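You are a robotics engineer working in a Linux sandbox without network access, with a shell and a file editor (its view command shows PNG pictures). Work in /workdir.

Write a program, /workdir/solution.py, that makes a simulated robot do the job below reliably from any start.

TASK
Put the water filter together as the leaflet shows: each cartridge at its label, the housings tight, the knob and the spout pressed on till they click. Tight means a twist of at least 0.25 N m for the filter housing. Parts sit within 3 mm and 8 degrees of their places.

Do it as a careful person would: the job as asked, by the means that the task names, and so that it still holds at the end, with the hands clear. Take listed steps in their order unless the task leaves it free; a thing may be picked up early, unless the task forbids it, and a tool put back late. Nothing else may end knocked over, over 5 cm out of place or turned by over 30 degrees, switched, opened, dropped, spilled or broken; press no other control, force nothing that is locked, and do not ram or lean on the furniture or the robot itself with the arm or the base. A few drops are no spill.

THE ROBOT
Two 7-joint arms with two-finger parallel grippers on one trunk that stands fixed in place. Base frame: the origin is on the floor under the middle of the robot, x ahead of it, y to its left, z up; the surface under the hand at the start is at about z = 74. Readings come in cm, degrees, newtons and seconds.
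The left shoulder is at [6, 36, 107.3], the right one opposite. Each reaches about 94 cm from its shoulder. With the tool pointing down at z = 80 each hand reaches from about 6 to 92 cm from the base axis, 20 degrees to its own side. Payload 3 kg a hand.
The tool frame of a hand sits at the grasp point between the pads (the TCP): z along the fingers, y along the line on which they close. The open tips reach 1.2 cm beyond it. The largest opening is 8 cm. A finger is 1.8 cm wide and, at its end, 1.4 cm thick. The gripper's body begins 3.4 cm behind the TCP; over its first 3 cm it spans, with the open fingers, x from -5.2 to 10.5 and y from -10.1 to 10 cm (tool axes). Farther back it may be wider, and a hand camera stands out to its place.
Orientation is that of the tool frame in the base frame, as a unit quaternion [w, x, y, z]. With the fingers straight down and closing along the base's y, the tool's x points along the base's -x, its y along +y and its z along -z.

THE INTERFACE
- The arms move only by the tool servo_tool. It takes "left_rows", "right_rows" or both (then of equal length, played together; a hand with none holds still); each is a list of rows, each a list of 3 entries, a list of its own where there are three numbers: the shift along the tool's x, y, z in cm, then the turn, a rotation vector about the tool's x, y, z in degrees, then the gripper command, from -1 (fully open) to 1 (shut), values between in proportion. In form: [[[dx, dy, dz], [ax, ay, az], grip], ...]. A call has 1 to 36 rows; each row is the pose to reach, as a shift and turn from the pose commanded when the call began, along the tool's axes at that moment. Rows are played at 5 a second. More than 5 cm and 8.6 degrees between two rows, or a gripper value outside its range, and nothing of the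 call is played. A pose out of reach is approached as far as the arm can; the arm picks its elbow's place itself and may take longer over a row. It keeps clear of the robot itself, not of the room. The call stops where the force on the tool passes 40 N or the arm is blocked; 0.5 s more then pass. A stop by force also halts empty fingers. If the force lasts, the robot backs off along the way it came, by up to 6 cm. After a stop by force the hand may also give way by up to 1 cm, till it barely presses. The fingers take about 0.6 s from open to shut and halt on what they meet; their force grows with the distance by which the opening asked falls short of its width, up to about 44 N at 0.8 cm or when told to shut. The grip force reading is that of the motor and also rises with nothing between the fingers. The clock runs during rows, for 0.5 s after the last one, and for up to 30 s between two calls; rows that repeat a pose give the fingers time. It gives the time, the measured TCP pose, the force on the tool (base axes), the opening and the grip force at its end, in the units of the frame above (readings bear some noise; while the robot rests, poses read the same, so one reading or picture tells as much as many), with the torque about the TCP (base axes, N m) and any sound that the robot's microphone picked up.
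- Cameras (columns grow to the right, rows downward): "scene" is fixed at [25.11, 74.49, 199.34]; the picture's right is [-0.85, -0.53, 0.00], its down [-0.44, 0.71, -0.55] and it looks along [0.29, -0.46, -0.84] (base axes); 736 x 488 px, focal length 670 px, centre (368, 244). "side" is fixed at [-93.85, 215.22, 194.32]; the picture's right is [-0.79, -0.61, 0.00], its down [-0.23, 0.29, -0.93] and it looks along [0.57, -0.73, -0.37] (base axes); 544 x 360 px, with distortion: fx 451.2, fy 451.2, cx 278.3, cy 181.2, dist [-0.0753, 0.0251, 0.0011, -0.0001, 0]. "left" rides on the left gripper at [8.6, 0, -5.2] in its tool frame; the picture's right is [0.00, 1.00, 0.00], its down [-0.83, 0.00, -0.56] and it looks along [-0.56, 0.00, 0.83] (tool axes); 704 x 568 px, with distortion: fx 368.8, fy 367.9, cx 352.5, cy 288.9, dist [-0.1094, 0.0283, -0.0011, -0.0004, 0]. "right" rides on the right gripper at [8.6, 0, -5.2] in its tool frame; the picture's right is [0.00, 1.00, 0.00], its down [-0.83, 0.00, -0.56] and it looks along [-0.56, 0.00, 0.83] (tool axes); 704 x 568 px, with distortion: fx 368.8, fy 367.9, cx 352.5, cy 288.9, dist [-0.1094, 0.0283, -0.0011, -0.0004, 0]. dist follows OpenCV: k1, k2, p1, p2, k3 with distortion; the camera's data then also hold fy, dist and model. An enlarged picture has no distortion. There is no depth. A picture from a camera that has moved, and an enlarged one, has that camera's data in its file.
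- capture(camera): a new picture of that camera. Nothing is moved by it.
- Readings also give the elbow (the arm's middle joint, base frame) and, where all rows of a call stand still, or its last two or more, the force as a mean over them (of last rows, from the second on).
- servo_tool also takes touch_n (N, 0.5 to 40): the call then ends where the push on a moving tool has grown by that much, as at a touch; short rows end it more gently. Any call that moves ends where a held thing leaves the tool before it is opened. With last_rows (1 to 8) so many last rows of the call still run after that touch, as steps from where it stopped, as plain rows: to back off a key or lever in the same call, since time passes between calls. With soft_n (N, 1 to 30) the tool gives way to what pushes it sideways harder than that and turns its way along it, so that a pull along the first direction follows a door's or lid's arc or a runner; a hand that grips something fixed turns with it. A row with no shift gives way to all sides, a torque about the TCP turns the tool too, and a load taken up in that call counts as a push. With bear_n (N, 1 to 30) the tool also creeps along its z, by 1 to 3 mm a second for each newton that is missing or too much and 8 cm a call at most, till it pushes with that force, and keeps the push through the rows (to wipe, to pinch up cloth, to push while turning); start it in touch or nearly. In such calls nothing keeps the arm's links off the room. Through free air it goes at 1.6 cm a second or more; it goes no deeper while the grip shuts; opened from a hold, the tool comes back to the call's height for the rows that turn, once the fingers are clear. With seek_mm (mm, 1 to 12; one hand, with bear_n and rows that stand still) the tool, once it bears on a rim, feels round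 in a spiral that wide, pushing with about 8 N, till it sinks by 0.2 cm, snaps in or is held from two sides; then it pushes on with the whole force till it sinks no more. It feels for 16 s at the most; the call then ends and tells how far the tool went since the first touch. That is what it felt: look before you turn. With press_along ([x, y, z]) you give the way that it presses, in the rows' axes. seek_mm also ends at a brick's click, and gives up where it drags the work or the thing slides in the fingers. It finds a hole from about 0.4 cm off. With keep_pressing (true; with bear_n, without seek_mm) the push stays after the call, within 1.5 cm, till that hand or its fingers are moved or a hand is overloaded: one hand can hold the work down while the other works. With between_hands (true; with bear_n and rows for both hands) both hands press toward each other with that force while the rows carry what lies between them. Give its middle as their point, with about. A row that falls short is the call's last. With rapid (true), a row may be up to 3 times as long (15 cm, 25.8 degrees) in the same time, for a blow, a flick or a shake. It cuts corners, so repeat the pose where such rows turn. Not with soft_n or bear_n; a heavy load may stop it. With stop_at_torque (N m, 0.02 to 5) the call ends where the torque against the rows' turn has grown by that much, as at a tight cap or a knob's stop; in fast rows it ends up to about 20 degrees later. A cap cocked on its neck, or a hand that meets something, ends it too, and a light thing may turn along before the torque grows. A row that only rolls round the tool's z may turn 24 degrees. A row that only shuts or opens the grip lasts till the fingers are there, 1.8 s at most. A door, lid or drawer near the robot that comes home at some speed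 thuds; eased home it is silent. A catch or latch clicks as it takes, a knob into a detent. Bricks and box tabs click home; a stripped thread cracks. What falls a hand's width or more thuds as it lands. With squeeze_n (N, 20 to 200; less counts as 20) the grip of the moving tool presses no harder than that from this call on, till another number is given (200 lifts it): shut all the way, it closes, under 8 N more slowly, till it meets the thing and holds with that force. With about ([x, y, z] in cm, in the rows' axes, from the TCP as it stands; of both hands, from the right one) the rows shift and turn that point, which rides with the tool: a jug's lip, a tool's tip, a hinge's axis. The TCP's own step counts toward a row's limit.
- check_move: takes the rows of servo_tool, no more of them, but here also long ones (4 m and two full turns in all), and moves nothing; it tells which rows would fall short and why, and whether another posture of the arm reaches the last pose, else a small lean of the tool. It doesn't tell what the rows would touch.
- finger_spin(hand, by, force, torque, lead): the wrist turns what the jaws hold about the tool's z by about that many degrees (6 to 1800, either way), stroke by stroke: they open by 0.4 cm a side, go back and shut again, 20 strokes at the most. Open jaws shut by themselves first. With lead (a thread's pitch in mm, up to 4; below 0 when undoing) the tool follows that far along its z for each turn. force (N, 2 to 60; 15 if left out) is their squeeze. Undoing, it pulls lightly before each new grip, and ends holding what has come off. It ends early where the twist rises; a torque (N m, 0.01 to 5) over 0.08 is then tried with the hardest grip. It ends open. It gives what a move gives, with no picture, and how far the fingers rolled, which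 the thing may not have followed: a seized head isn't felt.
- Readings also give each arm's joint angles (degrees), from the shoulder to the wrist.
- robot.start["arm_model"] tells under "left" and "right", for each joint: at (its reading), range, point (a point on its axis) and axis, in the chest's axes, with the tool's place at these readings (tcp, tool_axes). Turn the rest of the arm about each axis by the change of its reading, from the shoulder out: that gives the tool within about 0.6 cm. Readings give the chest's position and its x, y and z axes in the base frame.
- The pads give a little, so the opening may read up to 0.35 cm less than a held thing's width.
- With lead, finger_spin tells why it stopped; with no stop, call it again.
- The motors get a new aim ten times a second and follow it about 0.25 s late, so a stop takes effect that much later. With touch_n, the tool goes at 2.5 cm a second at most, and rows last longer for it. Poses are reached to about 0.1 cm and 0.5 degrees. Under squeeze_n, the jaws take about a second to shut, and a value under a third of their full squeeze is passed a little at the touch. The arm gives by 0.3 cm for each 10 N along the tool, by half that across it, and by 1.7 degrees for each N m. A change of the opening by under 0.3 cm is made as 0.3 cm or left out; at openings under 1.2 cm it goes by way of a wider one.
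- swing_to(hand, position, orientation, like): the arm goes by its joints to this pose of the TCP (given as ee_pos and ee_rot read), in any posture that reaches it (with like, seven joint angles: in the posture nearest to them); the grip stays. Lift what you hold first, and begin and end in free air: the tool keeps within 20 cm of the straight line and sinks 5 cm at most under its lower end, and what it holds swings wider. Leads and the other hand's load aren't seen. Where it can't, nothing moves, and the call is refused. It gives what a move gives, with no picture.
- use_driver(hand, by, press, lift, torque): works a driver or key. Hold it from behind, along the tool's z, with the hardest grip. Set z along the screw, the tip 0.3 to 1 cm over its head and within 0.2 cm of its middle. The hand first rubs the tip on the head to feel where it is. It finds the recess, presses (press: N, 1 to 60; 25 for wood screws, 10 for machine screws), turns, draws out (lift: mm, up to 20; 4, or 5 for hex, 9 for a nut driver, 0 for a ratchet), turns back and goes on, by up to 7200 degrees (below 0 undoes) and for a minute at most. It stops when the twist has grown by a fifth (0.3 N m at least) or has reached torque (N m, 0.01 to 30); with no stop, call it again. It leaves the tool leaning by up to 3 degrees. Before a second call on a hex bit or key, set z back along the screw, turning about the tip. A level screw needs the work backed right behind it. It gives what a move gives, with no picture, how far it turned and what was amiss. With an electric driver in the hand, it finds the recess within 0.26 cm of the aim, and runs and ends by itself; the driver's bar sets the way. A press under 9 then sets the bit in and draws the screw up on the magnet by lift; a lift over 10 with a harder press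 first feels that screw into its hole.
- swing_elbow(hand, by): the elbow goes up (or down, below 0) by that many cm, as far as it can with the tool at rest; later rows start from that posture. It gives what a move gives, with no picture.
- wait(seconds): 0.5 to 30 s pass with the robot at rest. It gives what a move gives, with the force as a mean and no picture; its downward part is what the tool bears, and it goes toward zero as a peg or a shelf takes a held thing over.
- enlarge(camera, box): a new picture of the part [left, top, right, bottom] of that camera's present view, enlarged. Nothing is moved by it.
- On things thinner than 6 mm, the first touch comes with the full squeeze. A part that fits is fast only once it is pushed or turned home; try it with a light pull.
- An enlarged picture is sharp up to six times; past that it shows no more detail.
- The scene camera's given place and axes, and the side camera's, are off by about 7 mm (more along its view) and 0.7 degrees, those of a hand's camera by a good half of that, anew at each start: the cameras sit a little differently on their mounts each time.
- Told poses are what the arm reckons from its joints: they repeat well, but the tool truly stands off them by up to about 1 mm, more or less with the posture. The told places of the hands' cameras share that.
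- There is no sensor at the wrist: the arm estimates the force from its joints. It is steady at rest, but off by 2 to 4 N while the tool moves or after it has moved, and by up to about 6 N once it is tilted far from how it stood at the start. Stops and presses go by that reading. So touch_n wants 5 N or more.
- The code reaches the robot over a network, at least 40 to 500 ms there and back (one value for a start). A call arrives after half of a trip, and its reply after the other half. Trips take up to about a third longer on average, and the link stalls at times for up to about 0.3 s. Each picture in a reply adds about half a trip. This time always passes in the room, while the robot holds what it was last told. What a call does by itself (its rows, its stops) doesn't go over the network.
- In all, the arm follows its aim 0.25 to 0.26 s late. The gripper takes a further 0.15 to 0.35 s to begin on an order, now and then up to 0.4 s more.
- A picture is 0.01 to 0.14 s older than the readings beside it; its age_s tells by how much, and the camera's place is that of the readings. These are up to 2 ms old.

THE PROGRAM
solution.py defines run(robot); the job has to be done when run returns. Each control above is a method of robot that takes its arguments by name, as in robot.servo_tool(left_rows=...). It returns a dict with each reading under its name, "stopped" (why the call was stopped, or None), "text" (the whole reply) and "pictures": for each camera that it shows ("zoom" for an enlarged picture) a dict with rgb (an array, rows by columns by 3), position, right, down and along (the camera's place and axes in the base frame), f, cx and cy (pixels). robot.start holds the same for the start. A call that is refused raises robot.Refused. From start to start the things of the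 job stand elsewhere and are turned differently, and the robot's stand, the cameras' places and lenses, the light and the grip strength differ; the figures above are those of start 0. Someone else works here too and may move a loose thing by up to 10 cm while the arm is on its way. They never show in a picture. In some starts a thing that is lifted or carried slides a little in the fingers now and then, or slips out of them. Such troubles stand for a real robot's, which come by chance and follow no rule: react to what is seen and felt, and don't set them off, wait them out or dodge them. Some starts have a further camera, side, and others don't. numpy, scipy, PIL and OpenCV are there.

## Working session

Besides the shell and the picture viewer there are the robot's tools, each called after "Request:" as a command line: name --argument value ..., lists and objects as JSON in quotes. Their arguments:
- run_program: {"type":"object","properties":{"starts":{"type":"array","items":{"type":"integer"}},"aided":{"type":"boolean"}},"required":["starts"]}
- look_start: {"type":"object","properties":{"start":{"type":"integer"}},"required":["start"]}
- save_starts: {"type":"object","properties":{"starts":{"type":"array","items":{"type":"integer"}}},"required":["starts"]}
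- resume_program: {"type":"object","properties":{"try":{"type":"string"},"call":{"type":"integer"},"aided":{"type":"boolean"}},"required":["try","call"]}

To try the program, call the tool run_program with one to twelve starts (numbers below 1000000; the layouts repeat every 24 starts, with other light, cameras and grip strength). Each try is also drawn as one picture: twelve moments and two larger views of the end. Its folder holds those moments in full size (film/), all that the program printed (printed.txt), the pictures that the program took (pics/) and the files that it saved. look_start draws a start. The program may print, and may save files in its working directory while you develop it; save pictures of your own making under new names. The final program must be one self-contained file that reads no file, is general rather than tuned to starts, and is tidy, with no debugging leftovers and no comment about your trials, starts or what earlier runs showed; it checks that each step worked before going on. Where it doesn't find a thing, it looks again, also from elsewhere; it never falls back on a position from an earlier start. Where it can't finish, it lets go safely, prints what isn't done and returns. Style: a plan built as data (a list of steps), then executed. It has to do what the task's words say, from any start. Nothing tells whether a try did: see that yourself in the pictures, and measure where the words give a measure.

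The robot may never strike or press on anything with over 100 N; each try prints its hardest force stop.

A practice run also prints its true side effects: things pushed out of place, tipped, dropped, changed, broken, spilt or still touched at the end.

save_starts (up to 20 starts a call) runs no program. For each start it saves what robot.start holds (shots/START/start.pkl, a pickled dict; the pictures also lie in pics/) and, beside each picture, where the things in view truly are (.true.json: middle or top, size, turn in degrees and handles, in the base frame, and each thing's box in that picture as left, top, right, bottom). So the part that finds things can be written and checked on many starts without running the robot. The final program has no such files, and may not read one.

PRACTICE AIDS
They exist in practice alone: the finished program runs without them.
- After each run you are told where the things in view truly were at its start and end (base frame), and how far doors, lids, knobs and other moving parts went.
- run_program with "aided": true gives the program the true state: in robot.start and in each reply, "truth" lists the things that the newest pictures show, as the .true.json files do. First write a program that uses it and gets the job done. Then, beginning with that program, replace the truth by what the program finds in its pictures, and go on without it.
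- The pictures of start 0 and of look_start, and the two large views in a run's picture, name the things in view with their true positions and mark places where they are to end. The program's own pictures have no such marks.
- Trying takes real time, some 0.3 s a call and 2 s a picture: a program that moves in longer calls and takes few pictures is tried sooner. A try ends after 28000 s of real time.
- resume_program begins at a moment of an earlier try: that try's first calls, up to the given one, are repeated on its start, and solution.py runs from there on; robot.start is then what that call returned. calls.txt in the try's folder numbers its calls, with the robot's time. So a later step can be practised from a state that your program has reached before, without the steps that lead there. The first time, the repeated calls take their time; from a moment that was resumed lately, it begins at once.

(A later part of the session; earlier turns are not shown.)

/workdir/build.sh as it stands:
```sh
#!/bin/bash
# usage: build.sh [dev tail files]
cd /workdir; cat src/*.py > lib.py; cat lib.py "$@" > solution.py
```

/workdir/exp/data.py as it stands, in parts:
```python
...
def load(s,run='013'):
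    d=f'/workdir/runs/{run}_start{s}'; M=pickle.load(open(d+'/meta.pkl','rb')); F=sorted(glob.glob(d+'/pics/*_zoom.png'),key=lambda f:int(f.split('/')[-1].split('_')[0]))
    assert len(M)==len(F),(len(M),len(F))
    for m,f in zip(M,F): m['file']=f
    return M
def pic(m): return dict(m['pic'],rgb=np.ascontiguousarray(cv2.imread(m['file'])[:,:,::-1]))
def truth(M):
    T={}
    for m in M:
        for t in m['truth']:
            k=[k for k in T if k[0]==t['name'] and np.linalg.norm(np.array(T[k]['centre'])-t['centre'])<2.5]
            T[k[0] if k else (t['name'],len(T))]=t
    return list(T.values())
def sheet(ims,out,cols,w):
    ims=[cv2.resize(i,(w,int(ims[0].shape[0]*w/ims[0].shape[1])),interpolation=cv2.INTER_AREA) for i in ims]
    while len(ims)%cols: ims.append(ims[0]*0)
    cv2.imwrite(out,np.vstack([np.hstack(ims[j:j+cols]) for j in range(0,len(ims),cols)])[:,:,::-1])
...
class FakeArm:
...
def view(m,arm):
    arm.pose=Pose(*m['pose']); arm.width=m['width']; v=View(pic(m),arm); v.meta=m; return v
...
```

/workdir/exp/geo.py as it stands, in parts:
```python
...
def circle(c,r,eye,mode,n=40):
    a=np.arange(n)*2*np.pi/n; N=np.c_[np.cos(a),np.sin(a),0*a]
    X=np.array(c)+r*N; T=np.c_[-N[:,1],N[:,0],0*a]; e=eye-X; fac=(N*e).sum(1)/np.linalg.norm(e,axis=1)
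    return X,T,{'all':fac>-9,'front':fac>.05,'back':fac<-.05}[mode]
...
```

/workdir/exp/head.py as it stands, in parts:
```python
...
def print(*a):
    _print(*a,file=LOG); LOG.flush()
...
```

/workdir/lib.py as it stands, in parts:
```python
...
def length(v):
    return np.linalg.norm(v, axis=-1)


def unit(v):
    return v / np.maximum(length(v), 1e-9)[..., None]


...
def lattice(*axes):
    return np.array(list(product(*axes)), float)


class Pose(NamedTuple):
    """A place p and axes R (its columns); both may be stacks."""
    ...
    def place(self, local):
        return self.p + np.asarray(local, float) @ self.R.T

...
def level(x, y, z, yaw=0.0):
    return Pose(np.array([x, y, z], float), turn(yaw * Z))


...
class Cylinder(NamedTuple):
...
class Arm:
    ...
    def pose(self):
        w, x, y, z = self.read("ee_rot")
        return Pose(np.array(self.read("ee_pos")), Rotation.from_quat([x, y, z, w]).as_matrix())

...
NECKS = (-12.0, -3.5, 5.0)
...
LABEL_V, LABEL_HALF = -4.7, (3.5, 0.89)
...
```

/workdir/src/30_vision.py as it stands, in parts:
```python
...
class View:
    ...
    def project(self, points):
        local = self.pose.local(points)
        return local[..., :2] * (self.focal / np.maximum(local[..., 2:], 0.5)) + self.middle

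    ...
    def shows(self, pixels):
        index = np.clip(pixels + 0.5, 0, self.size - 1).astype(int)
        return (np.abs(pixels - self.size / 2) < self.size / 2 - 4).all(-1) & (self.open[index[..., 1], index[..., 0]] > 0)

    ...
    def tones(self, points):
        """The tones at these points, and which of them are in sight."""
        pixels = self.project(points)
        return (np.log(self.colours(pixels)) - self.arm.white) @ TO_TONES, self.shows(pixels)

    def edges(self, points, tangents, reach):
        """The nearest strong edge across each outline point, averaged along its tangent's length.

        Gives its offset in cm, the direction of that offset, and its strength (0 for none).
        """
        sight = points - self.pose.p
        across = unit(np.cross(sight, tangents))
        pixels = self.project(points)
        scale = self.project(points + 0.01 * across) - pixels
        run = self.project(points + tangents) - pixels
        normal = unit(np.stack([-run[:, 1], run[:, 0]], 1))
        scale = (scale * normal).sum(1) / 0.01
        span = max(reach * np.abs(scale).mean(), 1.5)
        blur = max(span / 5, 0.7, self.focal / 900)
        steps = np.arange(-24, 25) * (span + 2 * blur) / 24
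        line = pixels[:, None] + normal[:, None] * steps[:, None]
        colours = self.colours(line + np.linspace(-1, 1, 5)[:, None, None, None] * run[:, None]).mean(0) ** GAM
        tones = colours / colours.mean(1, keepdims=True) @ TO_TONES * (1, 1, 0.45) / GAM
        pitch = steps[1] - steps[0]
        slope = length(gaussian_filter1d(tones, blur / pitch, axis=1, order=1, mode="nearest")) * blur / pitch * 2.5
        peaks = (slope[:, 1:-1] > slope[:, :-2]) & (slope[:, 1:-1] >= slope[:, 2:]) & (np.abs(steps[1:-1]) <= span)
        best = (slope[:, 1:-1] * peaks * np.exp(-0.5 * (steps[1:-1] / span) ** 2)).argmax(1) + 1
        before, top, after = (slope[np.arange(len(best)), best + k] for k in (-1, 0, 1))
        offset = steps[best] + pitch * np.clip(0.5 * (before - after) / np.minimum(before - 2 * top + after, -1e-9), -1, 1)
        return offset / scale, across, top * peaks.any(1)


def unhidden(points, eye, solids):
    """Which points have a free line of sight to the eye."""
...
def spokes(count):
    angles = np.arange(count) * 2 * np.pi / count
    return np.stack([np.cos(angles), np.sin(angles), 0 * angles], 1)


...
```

View /workdir/v/a.png

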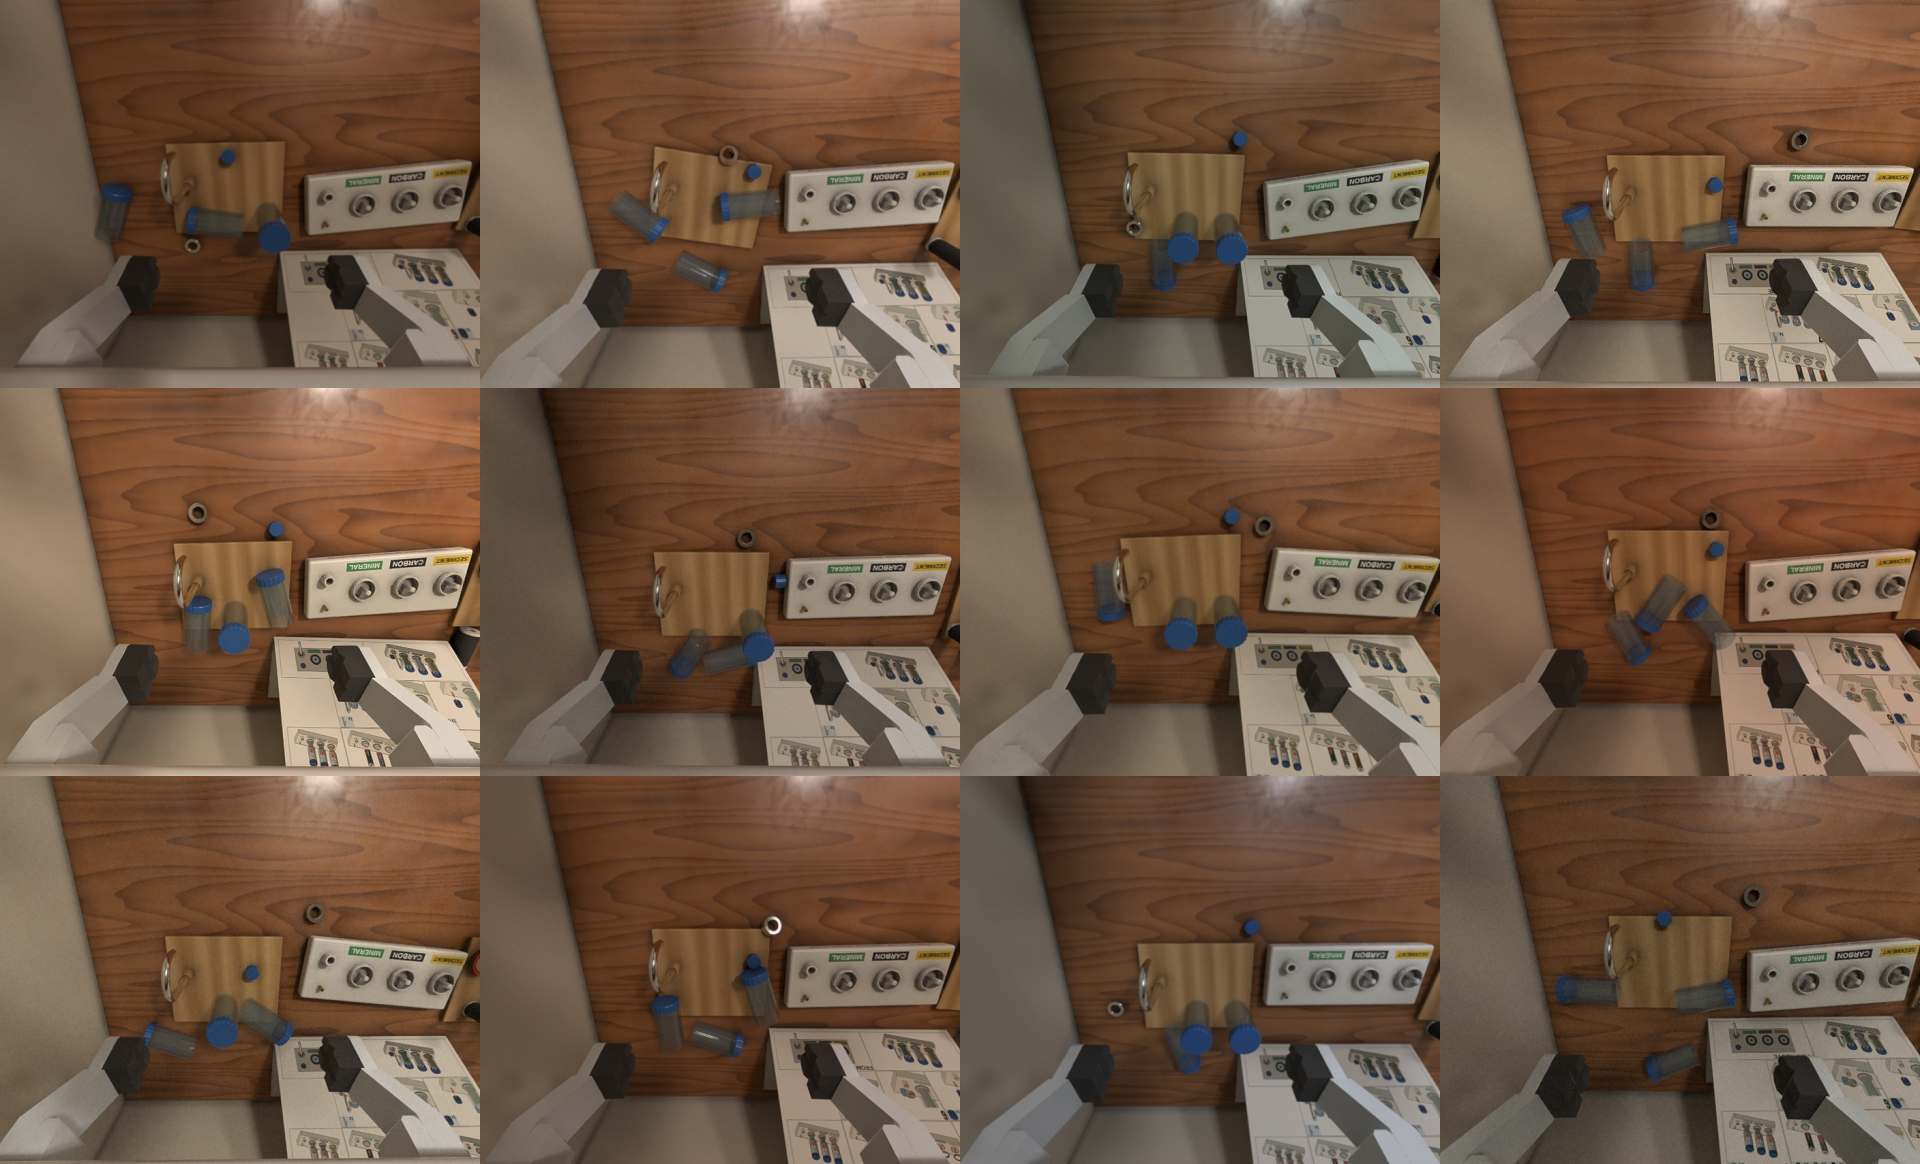

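View /workdir/v/b.png

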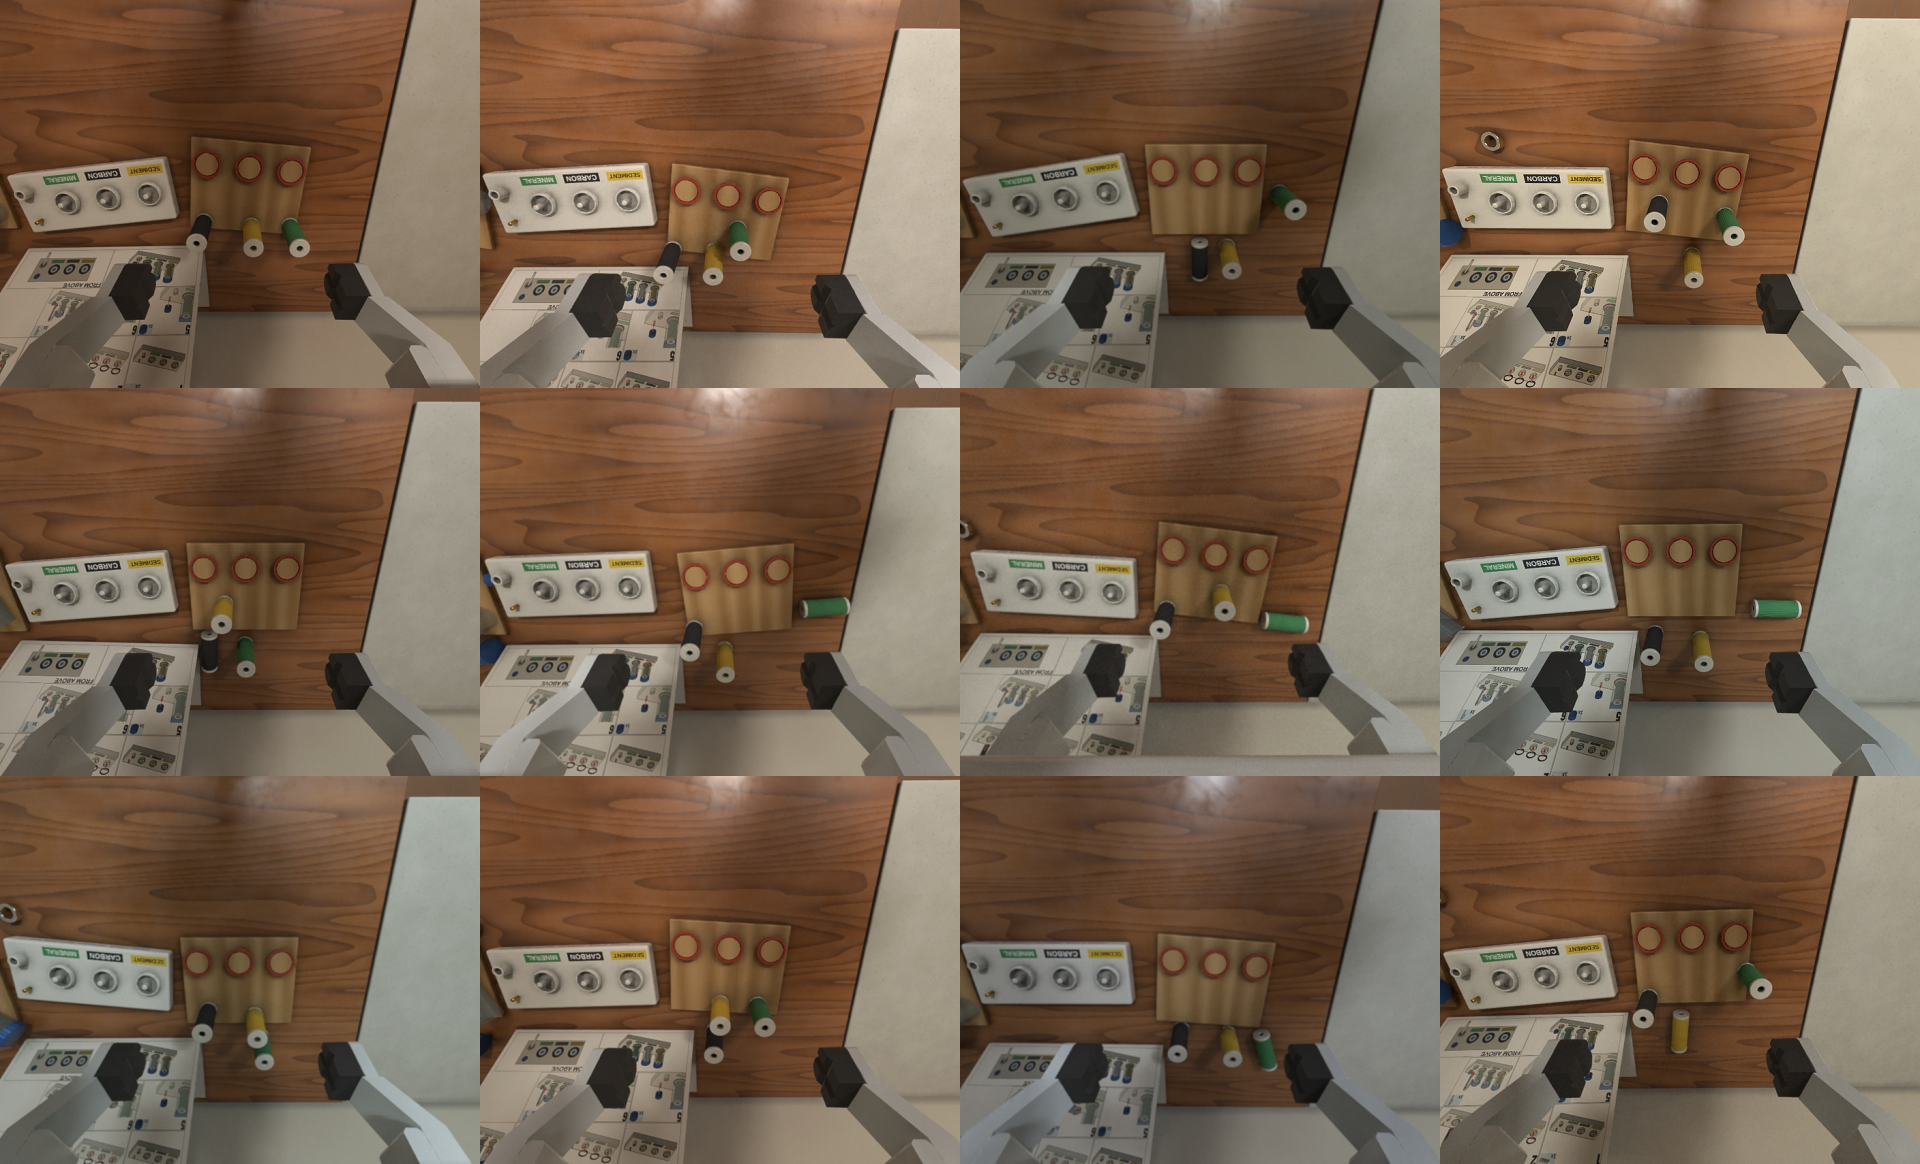

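```bash
cd /workdir && sed -i '/^GAM = 1$/d; s/\.mean(0) \*\* GAM/.mean(0)/; s| \* (1, 1, 0.45) / GAM| * (1, 1, 0.45)|' src/30_vision.py && grep -n GAM src/*.py; ./build.sh; cd exp; export OMP_NUM_THREADS=1 OPENBLAS_NUM_THREADS=1; cat >> data.py <<'E'
def scene(s,tags=None):
    M=load(s); CAL=pickle.load(open('/workdir/exp/cal.pkl','rb')); A={}
    for h in('left','right'):
        A[h]=FakeArm(h); A[h].mount,A[h].white,b=CAL[s,h]
    return [view(m,A[m['hand']]) for m in M if tags is None or m['tag'].split()[0] in tags],truth(M),Pose(*b)
E
cat > t_col.py <<'E'
from data import *
from collections import defaultdict
D=defaultdict(list)
for s in range(24,36):
    V,T,b=scene(s,('survey','close'))
    S=[Cylinder(np.array(t['centre']),Z,t['size'][0]/2-.1,t['size'][2]/2-.1) if t['tilt']<5 else Cylinder(np.array(t['centre']),Z,5.5,2.8) for t in T if t['name'].split()[-1] in('housing','cartridge','knob')]
    def add(name,pts,nrm):
        for v in V:
            to,seen=v.tones(pts); ok=seen&((unit(v.pose.p-pts)*nrm).sum(-1)>.35)&unhidden(pts,v.pose.p,S)
            D[name].append(to[ok])
    sp=spokes(16)
    for t in T:
        c=np.array(t['centre']); n=t['name']
        if t['tilt']>5: continue
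        if n.endswith('cartridge'):
            for z in(-2,0,2): add(n,c+1.9*sp+z*Z,sp)
            add('cap white',c+1.25*sp+4.75*Z,Z)
        if n=='filter housing':
            add('h top',c+1.8*sp+5.65*Z,Z); add('h side',c+2.9*sp+4.8*Z,sp)
            for z in(-3,-1,1): add('glass',c+2.7*sp+z*Z,sp)
        if n=='flow knob': add('k top',c+.8*sp+1.1*Z,Z); add('k side',c+1.4*sp,sp)
        if n=='spout collar': add('c top',c+1.47*sp+.7*Z,Z); add('c side',c+1.8*sp,sp)
        if n=='housing seal': add('seal',c+2.65*sp+.2*Z,Z); add('peg',c+1.5*sp+.1*Z,Z)
        if n.endswith('board'): add('board',level(*c[:2],75.2,t['yaw']).place(lattice((-10,-4,0,4,10),(1,3,8),(0,))),Z)
        if n.endswith('leaflet'): add('leaflet',level(*c[:2],74,t['yaw']).place([(u,-9.6+9.6*h/26.5,h) for u in range(-19,20,3) for h in(2,5,8,12)]),-X)
    add('table',lattice(np.arange(35,50,3),np.arange(-50,40,5),(74,)),Z)
    add('table far',np.vstack([lattice(np.arange(88,98,3),np.arange(-52,-35,3),(74,)),lattice(np.arange(88,98,3),np.arange(30,45,3),(74,))]),Z)
    add('wall',lattice(np.arange(50,90,5),(b.p[1]-63,),(80,84)),Y)
    add('base',b.place(lattice(np.linspace(-14,9,24),(-3.2,4.5),(0,))),Z)
    for k in range(3): add('label%d'%k,b.place(lattice(NECKS[k]+np.linspace(-3,3,9),LABEL_V+np.array([-.6,0,.6]),(0,))),Z)
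import matplotlib; matplotlib.use('Agg')
E
sed -i '$d' t_col.py; cat >> t_col.py <<'E'
im=np.full((900,1800,3),255,np.uint8); rng=np.random.default_rng(1)
for i,(k,v) in enumerate(D.items()):
    v=np.vstack(v); q=np.percentile(v,(5,50,95),axis=0); print('%-20s %5d'%(k,len(v)),'R/G',q[:,0],'B/G',q[:,1],'G',q[:,2])
    col=[int(x) for x in rng.integers(0,220,3)]
    for p in v[rng.choice(len(v),min(len(v),400),replace=False)]:
        cv2.circle(im,(int(450+p[0]*300),int(450-p[1]*300)),1,col,-1); cv2.circle(im,(int(1350+(p[1]-p[0])*200),int(200-p[2]*250)),1,col,-1)
    p=q[1]; cv2.putText(im,k,(int(450+p[0]*300),int(450-p[1]*300)),0,.5,col,2); cv2.putText(im,k,(int(1350+(p[1]-p[0])*200),int(200-p[2]*250)),0,.5,col,2)
cv2.imwrite('../v/a.png',im)
E
time python3 t_col.py
```

```text
seal                  9425 R/G [0.61 0.81 0.91] B/G [-0.35 -0.26 -0.18] G [-1.5  -1.25 -0.94]
peg                   9446 R/G [0.19 0.22 0.24] B/G [-0.38 -0.34 -0.29] G [-0.72 -0.53 -0.25]
sediment cartridge    2106 R/G [0.18 0.21 0.27] B/G [-1.13 -0.93 -0.81] G [-1.07 -0.66 -0.33]
cap white             6156 R/G [-0.    0.02  0.05] B/G [-0.07 -0.03  0.  ] G [-0.47 -0.14  0.09]
carbon cartridge      1985 R/G [0.01 0.05 0.16] B/G [-0.14  0.    0.05] G [-2.18 -1.72 -1.33]
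mineral cartridge     1456 R/G [-0.53 -0.48 -0.31] B/G [-0.58 -0.41 -0.34] G [-1.41 -0.94 -0.54]
c top                 2325 R/G [0.01 0.06 0.45] B/G [-0.48 -0.07  0.02] G [-1.52 -0.58 -0.18]
c side                 481 R/G [0.19 0.42 0.52] B/G [-0.68 -0.48 -0.32] G [-1.8  -1.22 -0.73]
h top                 1998 R/G [-0.57 -0.52 -0.38] B/G [0.42 0.51 0.53] G [-1.15 -0.89 -0.78]
h side                 500 R/G [-0.49 -0.35 -0.14] B/G [0.31 0.45 0.52] G [-1.64 -1.13 -0.85]
glass                 1597 R/G [-0.01  0.1   0.15] B/G [-0.27 -0.17  0.  ] G [-1.09 -0.82 -0.62]
k top                 2738 R/G [-0.59 -0.5  -0.25] B/G [0.37 0.5  0.55] G [-1.14 -0.88 -0.6 ]
k side                 499 R/G [-0.43 -0.19  0.06] B/G [0.13 0.38 0.53] G [-2.   -1.48 -1.06]
leaflet               7340 R/G [-0.05  0.02  0.05] B/G [-0.07 -0.01  0.06] G [-0.87 -0.16  0.07]
board                 4539 R/G [0.19 0.23 0.27] B/G [-0.42 -0.36 -0.29] G [-0.99 -0.63 -0.38]
table                 7716 R/G [0.19 0.35 0.39] B/G [-0.38 -0.3  -0.07] G [-0.94 -0.69 -0.33]
table far             5910 R/G [0.01 0.35 0.39] B/G [-0.44 -0.33 -0.03] G [-1.32 -0.97 -0.36]
wall                   913 R/G [0.06 0.08 0.12] B/G [-0.15 -0.07 -0.05] G [-0.85 -0.48 -0.26]
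base                  8120 R/G [-0.01  0.    0.01] B/G [-0.02 -0.    0.01] G [-0.15 -0.02  0.1 ]
label0                4834 R/G [0.11 0.14 0.17] B/G [-0.97 -0.79 -0.56] G [-0.72 -0.16 -0.  ]
label1                3892 R/G [-0.03 -0.    0.05] B/G [-0.04  0.02  0.05] G [-1.46 -0.95 -0.07]
label2                4099 R/G [-0.56 -0.35 -0.11] B/G [-0.37 -0.25 -0.05] G [-0.53 -0.37  0.02]
real	0m12.879s
user	0m12.310s
sys	0m0.444s
```

View /workdir/v/a.png

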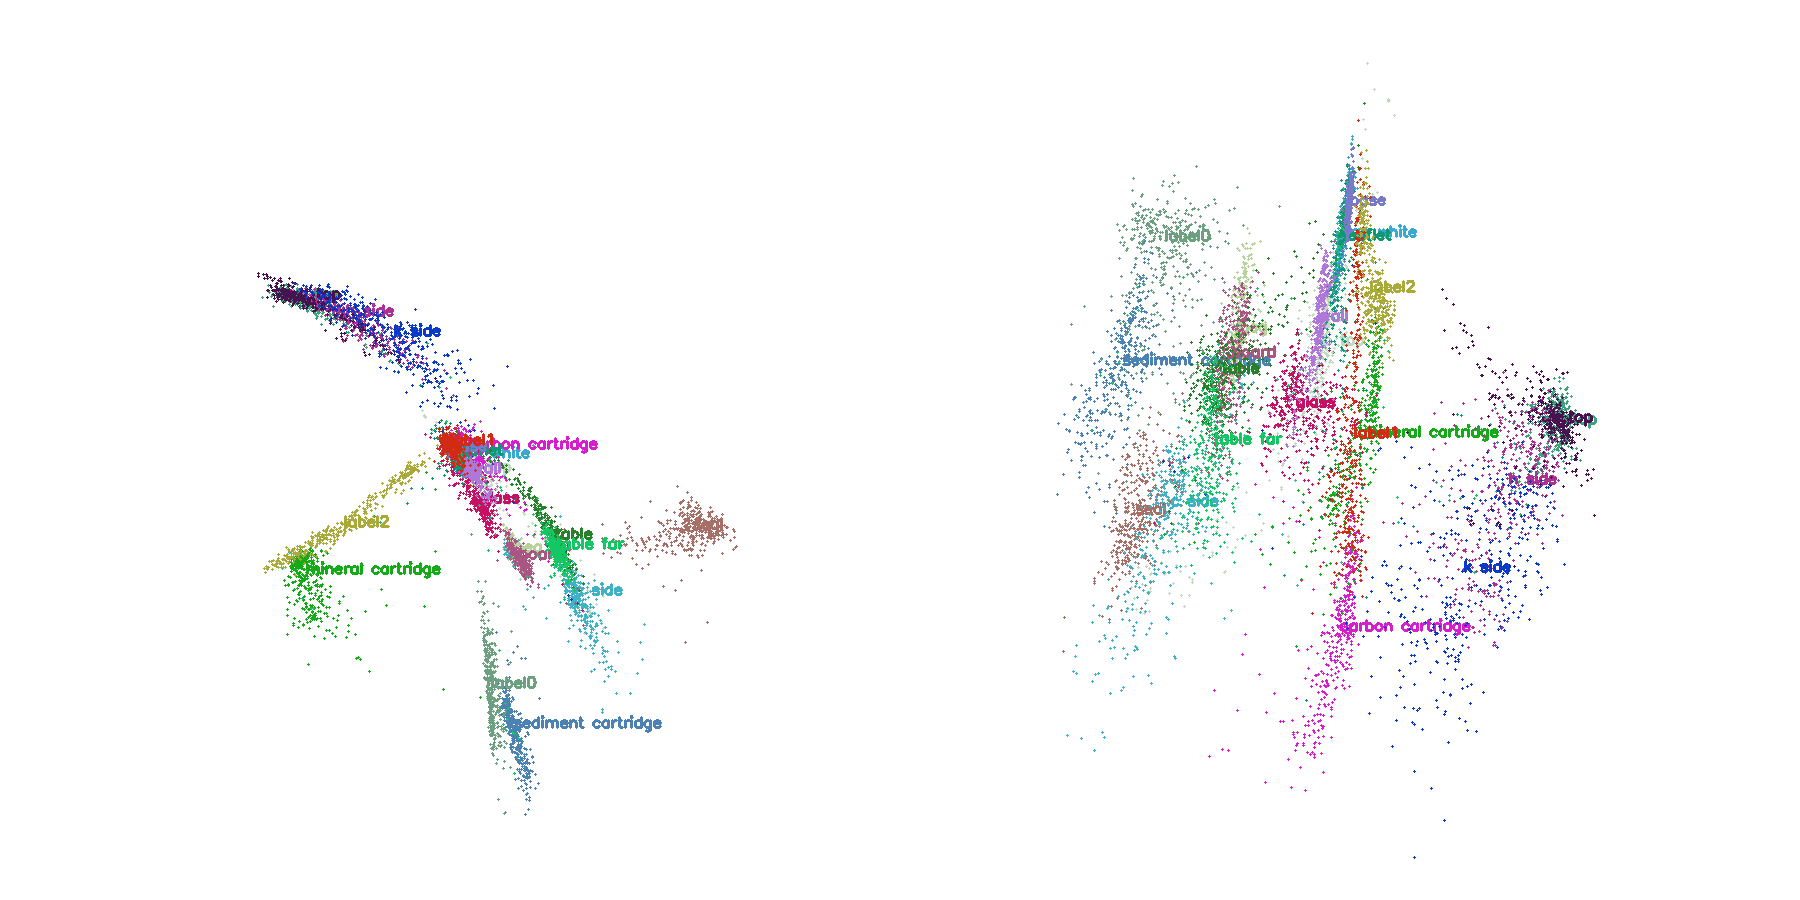

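```bash
cd /workdir/exp; export OMP_NUM_THREADS=1 OPENBLAS_NUM_THREADS=1; cat > t_crop.py <<'E'
from data import *
name=sys.argv[1]; R=float(sys.argv[2]); ims=[]
for s in range(24,36):
    V,T,b=scene(s,('survey','close'))
    c=np.array([t for t in T if t['name']==name][0]['centre']); row=[]
    for v in V:
        q=v.project(c)
        if v.arm.name=='right' and v.shows(q[None])[0] and (v.meta['tag'] in('survey','close '+name)):
            r=R*v.focal/length(c-v.pose.p); A=np.array([[r/70,0,q[0]-r],[0,r/70,q[1]-r]])
            row.append(cv2.warpAffine(pic(v.meta)['rgb'],A,(140,140),flags=cv2.WARP_INVERSE_MAP|cv2.INTER_CUBIC))
    row=row[-7:]; ims+=row+[row[0]*0]*(7-len(row))
sheet(ims,sys.argv[3],14,140)
E
python3 t_crop.py "spout collar" 4 ../v/a.png; python3 t_crop.py "flow knob" 4 ../v/b.png
```

```text
(no output)
```

View /workdir/v/a.png

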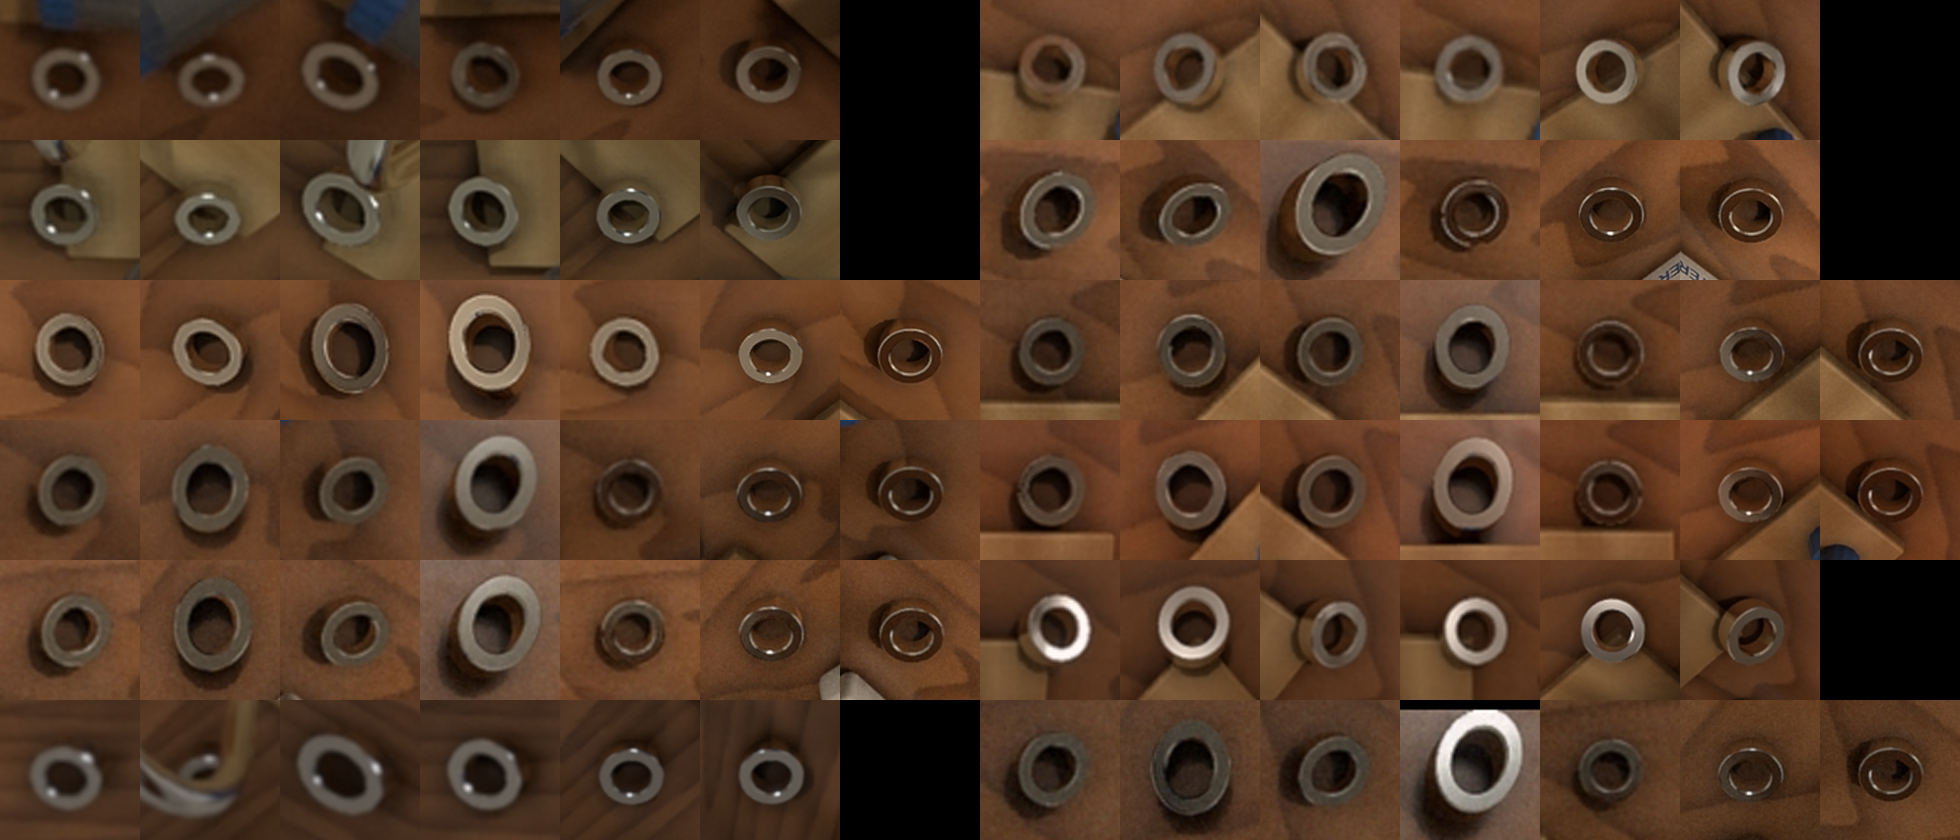

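View /workdir/v/b.png

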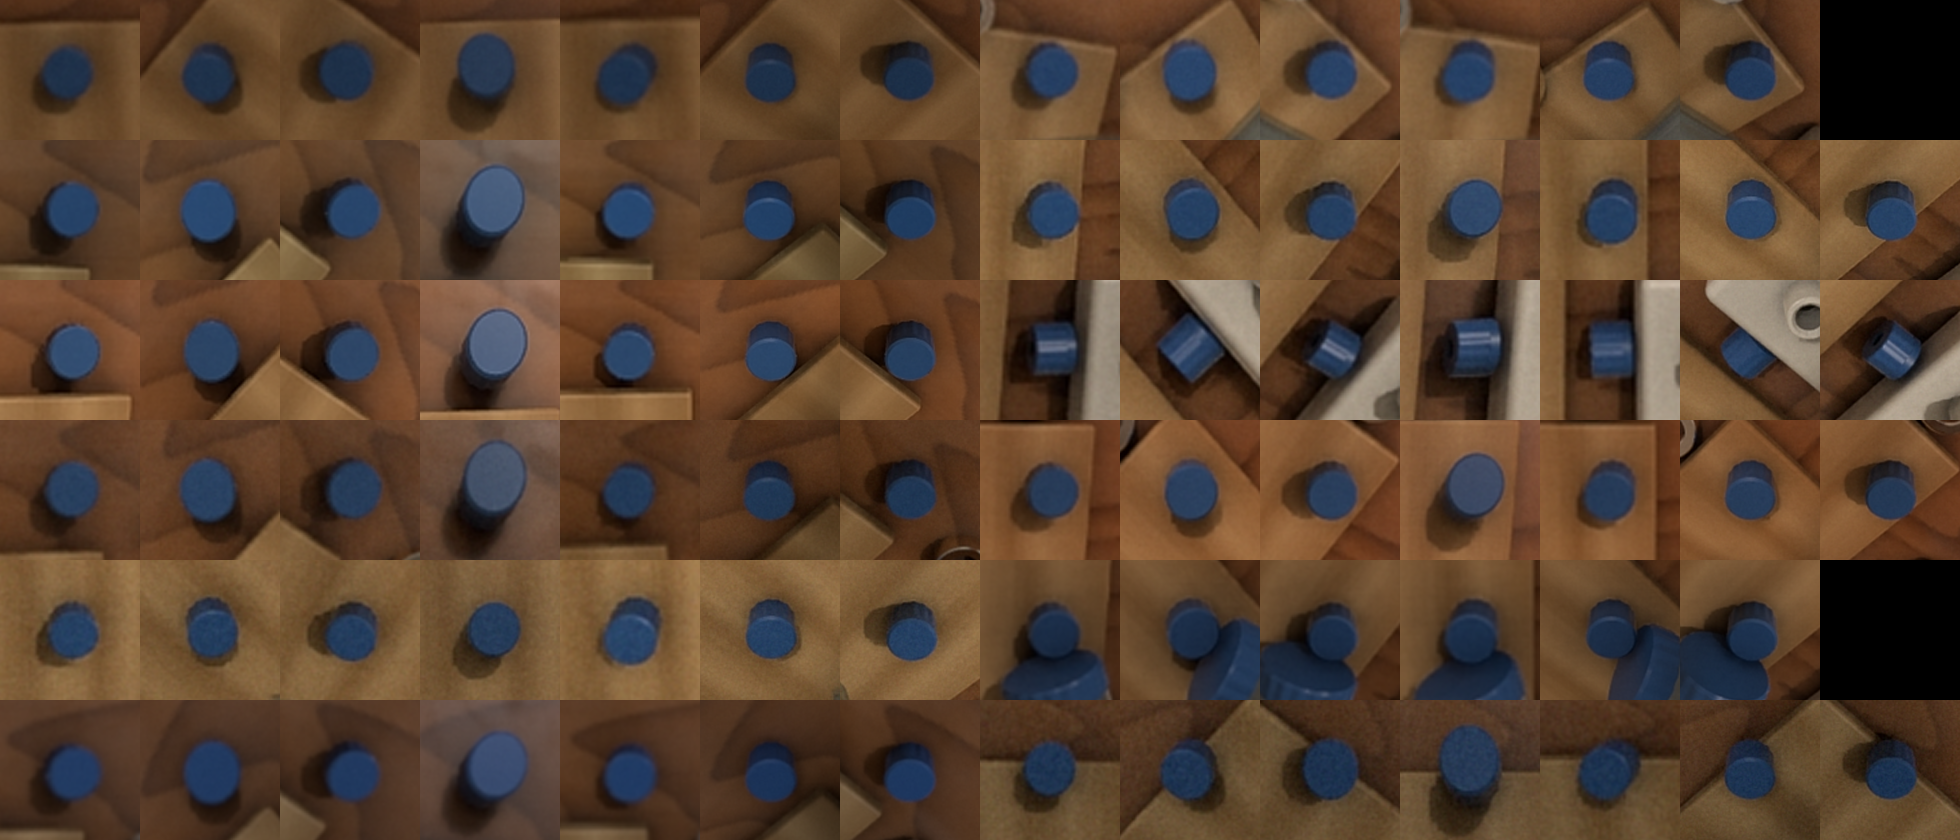

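```bash
cd /workdir/exp; export OMP_NUM_THREADS=1 OPENBLAS_NUM_THREADS=1; cat > t_crop2.py <<'E'
from data import *
ims=[]
for s,name,R in ((24,'filter housing',9),(29,'filter housing',9),(31,'filter housing',9),(26,'carbon cartridge',7),(31,'mineral cartridge',7),(24,'sediment cartridge',7),(27,'housing seal',4.5),(27,'swivel spout',11),(33,'swivel spout',11)):
    V,T,b=scene(s,('close',))
    for v in V:
        if v.meta['tag']=='close '+name:
            c=np.array(v.meta['target']); q=v.project(c)
            r=R*v.focal/length(c-v.pose.p); A=np.array([[r/160,0,q[0]-r],[0,r/160,q[1]-r]])
            ims.append(cv2.warpAffine(pic(v.meta)['rgb'],A,(320,320),flags=cv2.WARP_INVERSE_MAP|cv2.INTER_CUBIC))
print(len(ims)); ims=ims[:23]+ims[-7:]
sheet(ims,'../v/a.png',6,320)
E
python3 t_crop2.py
```

```text
33
```

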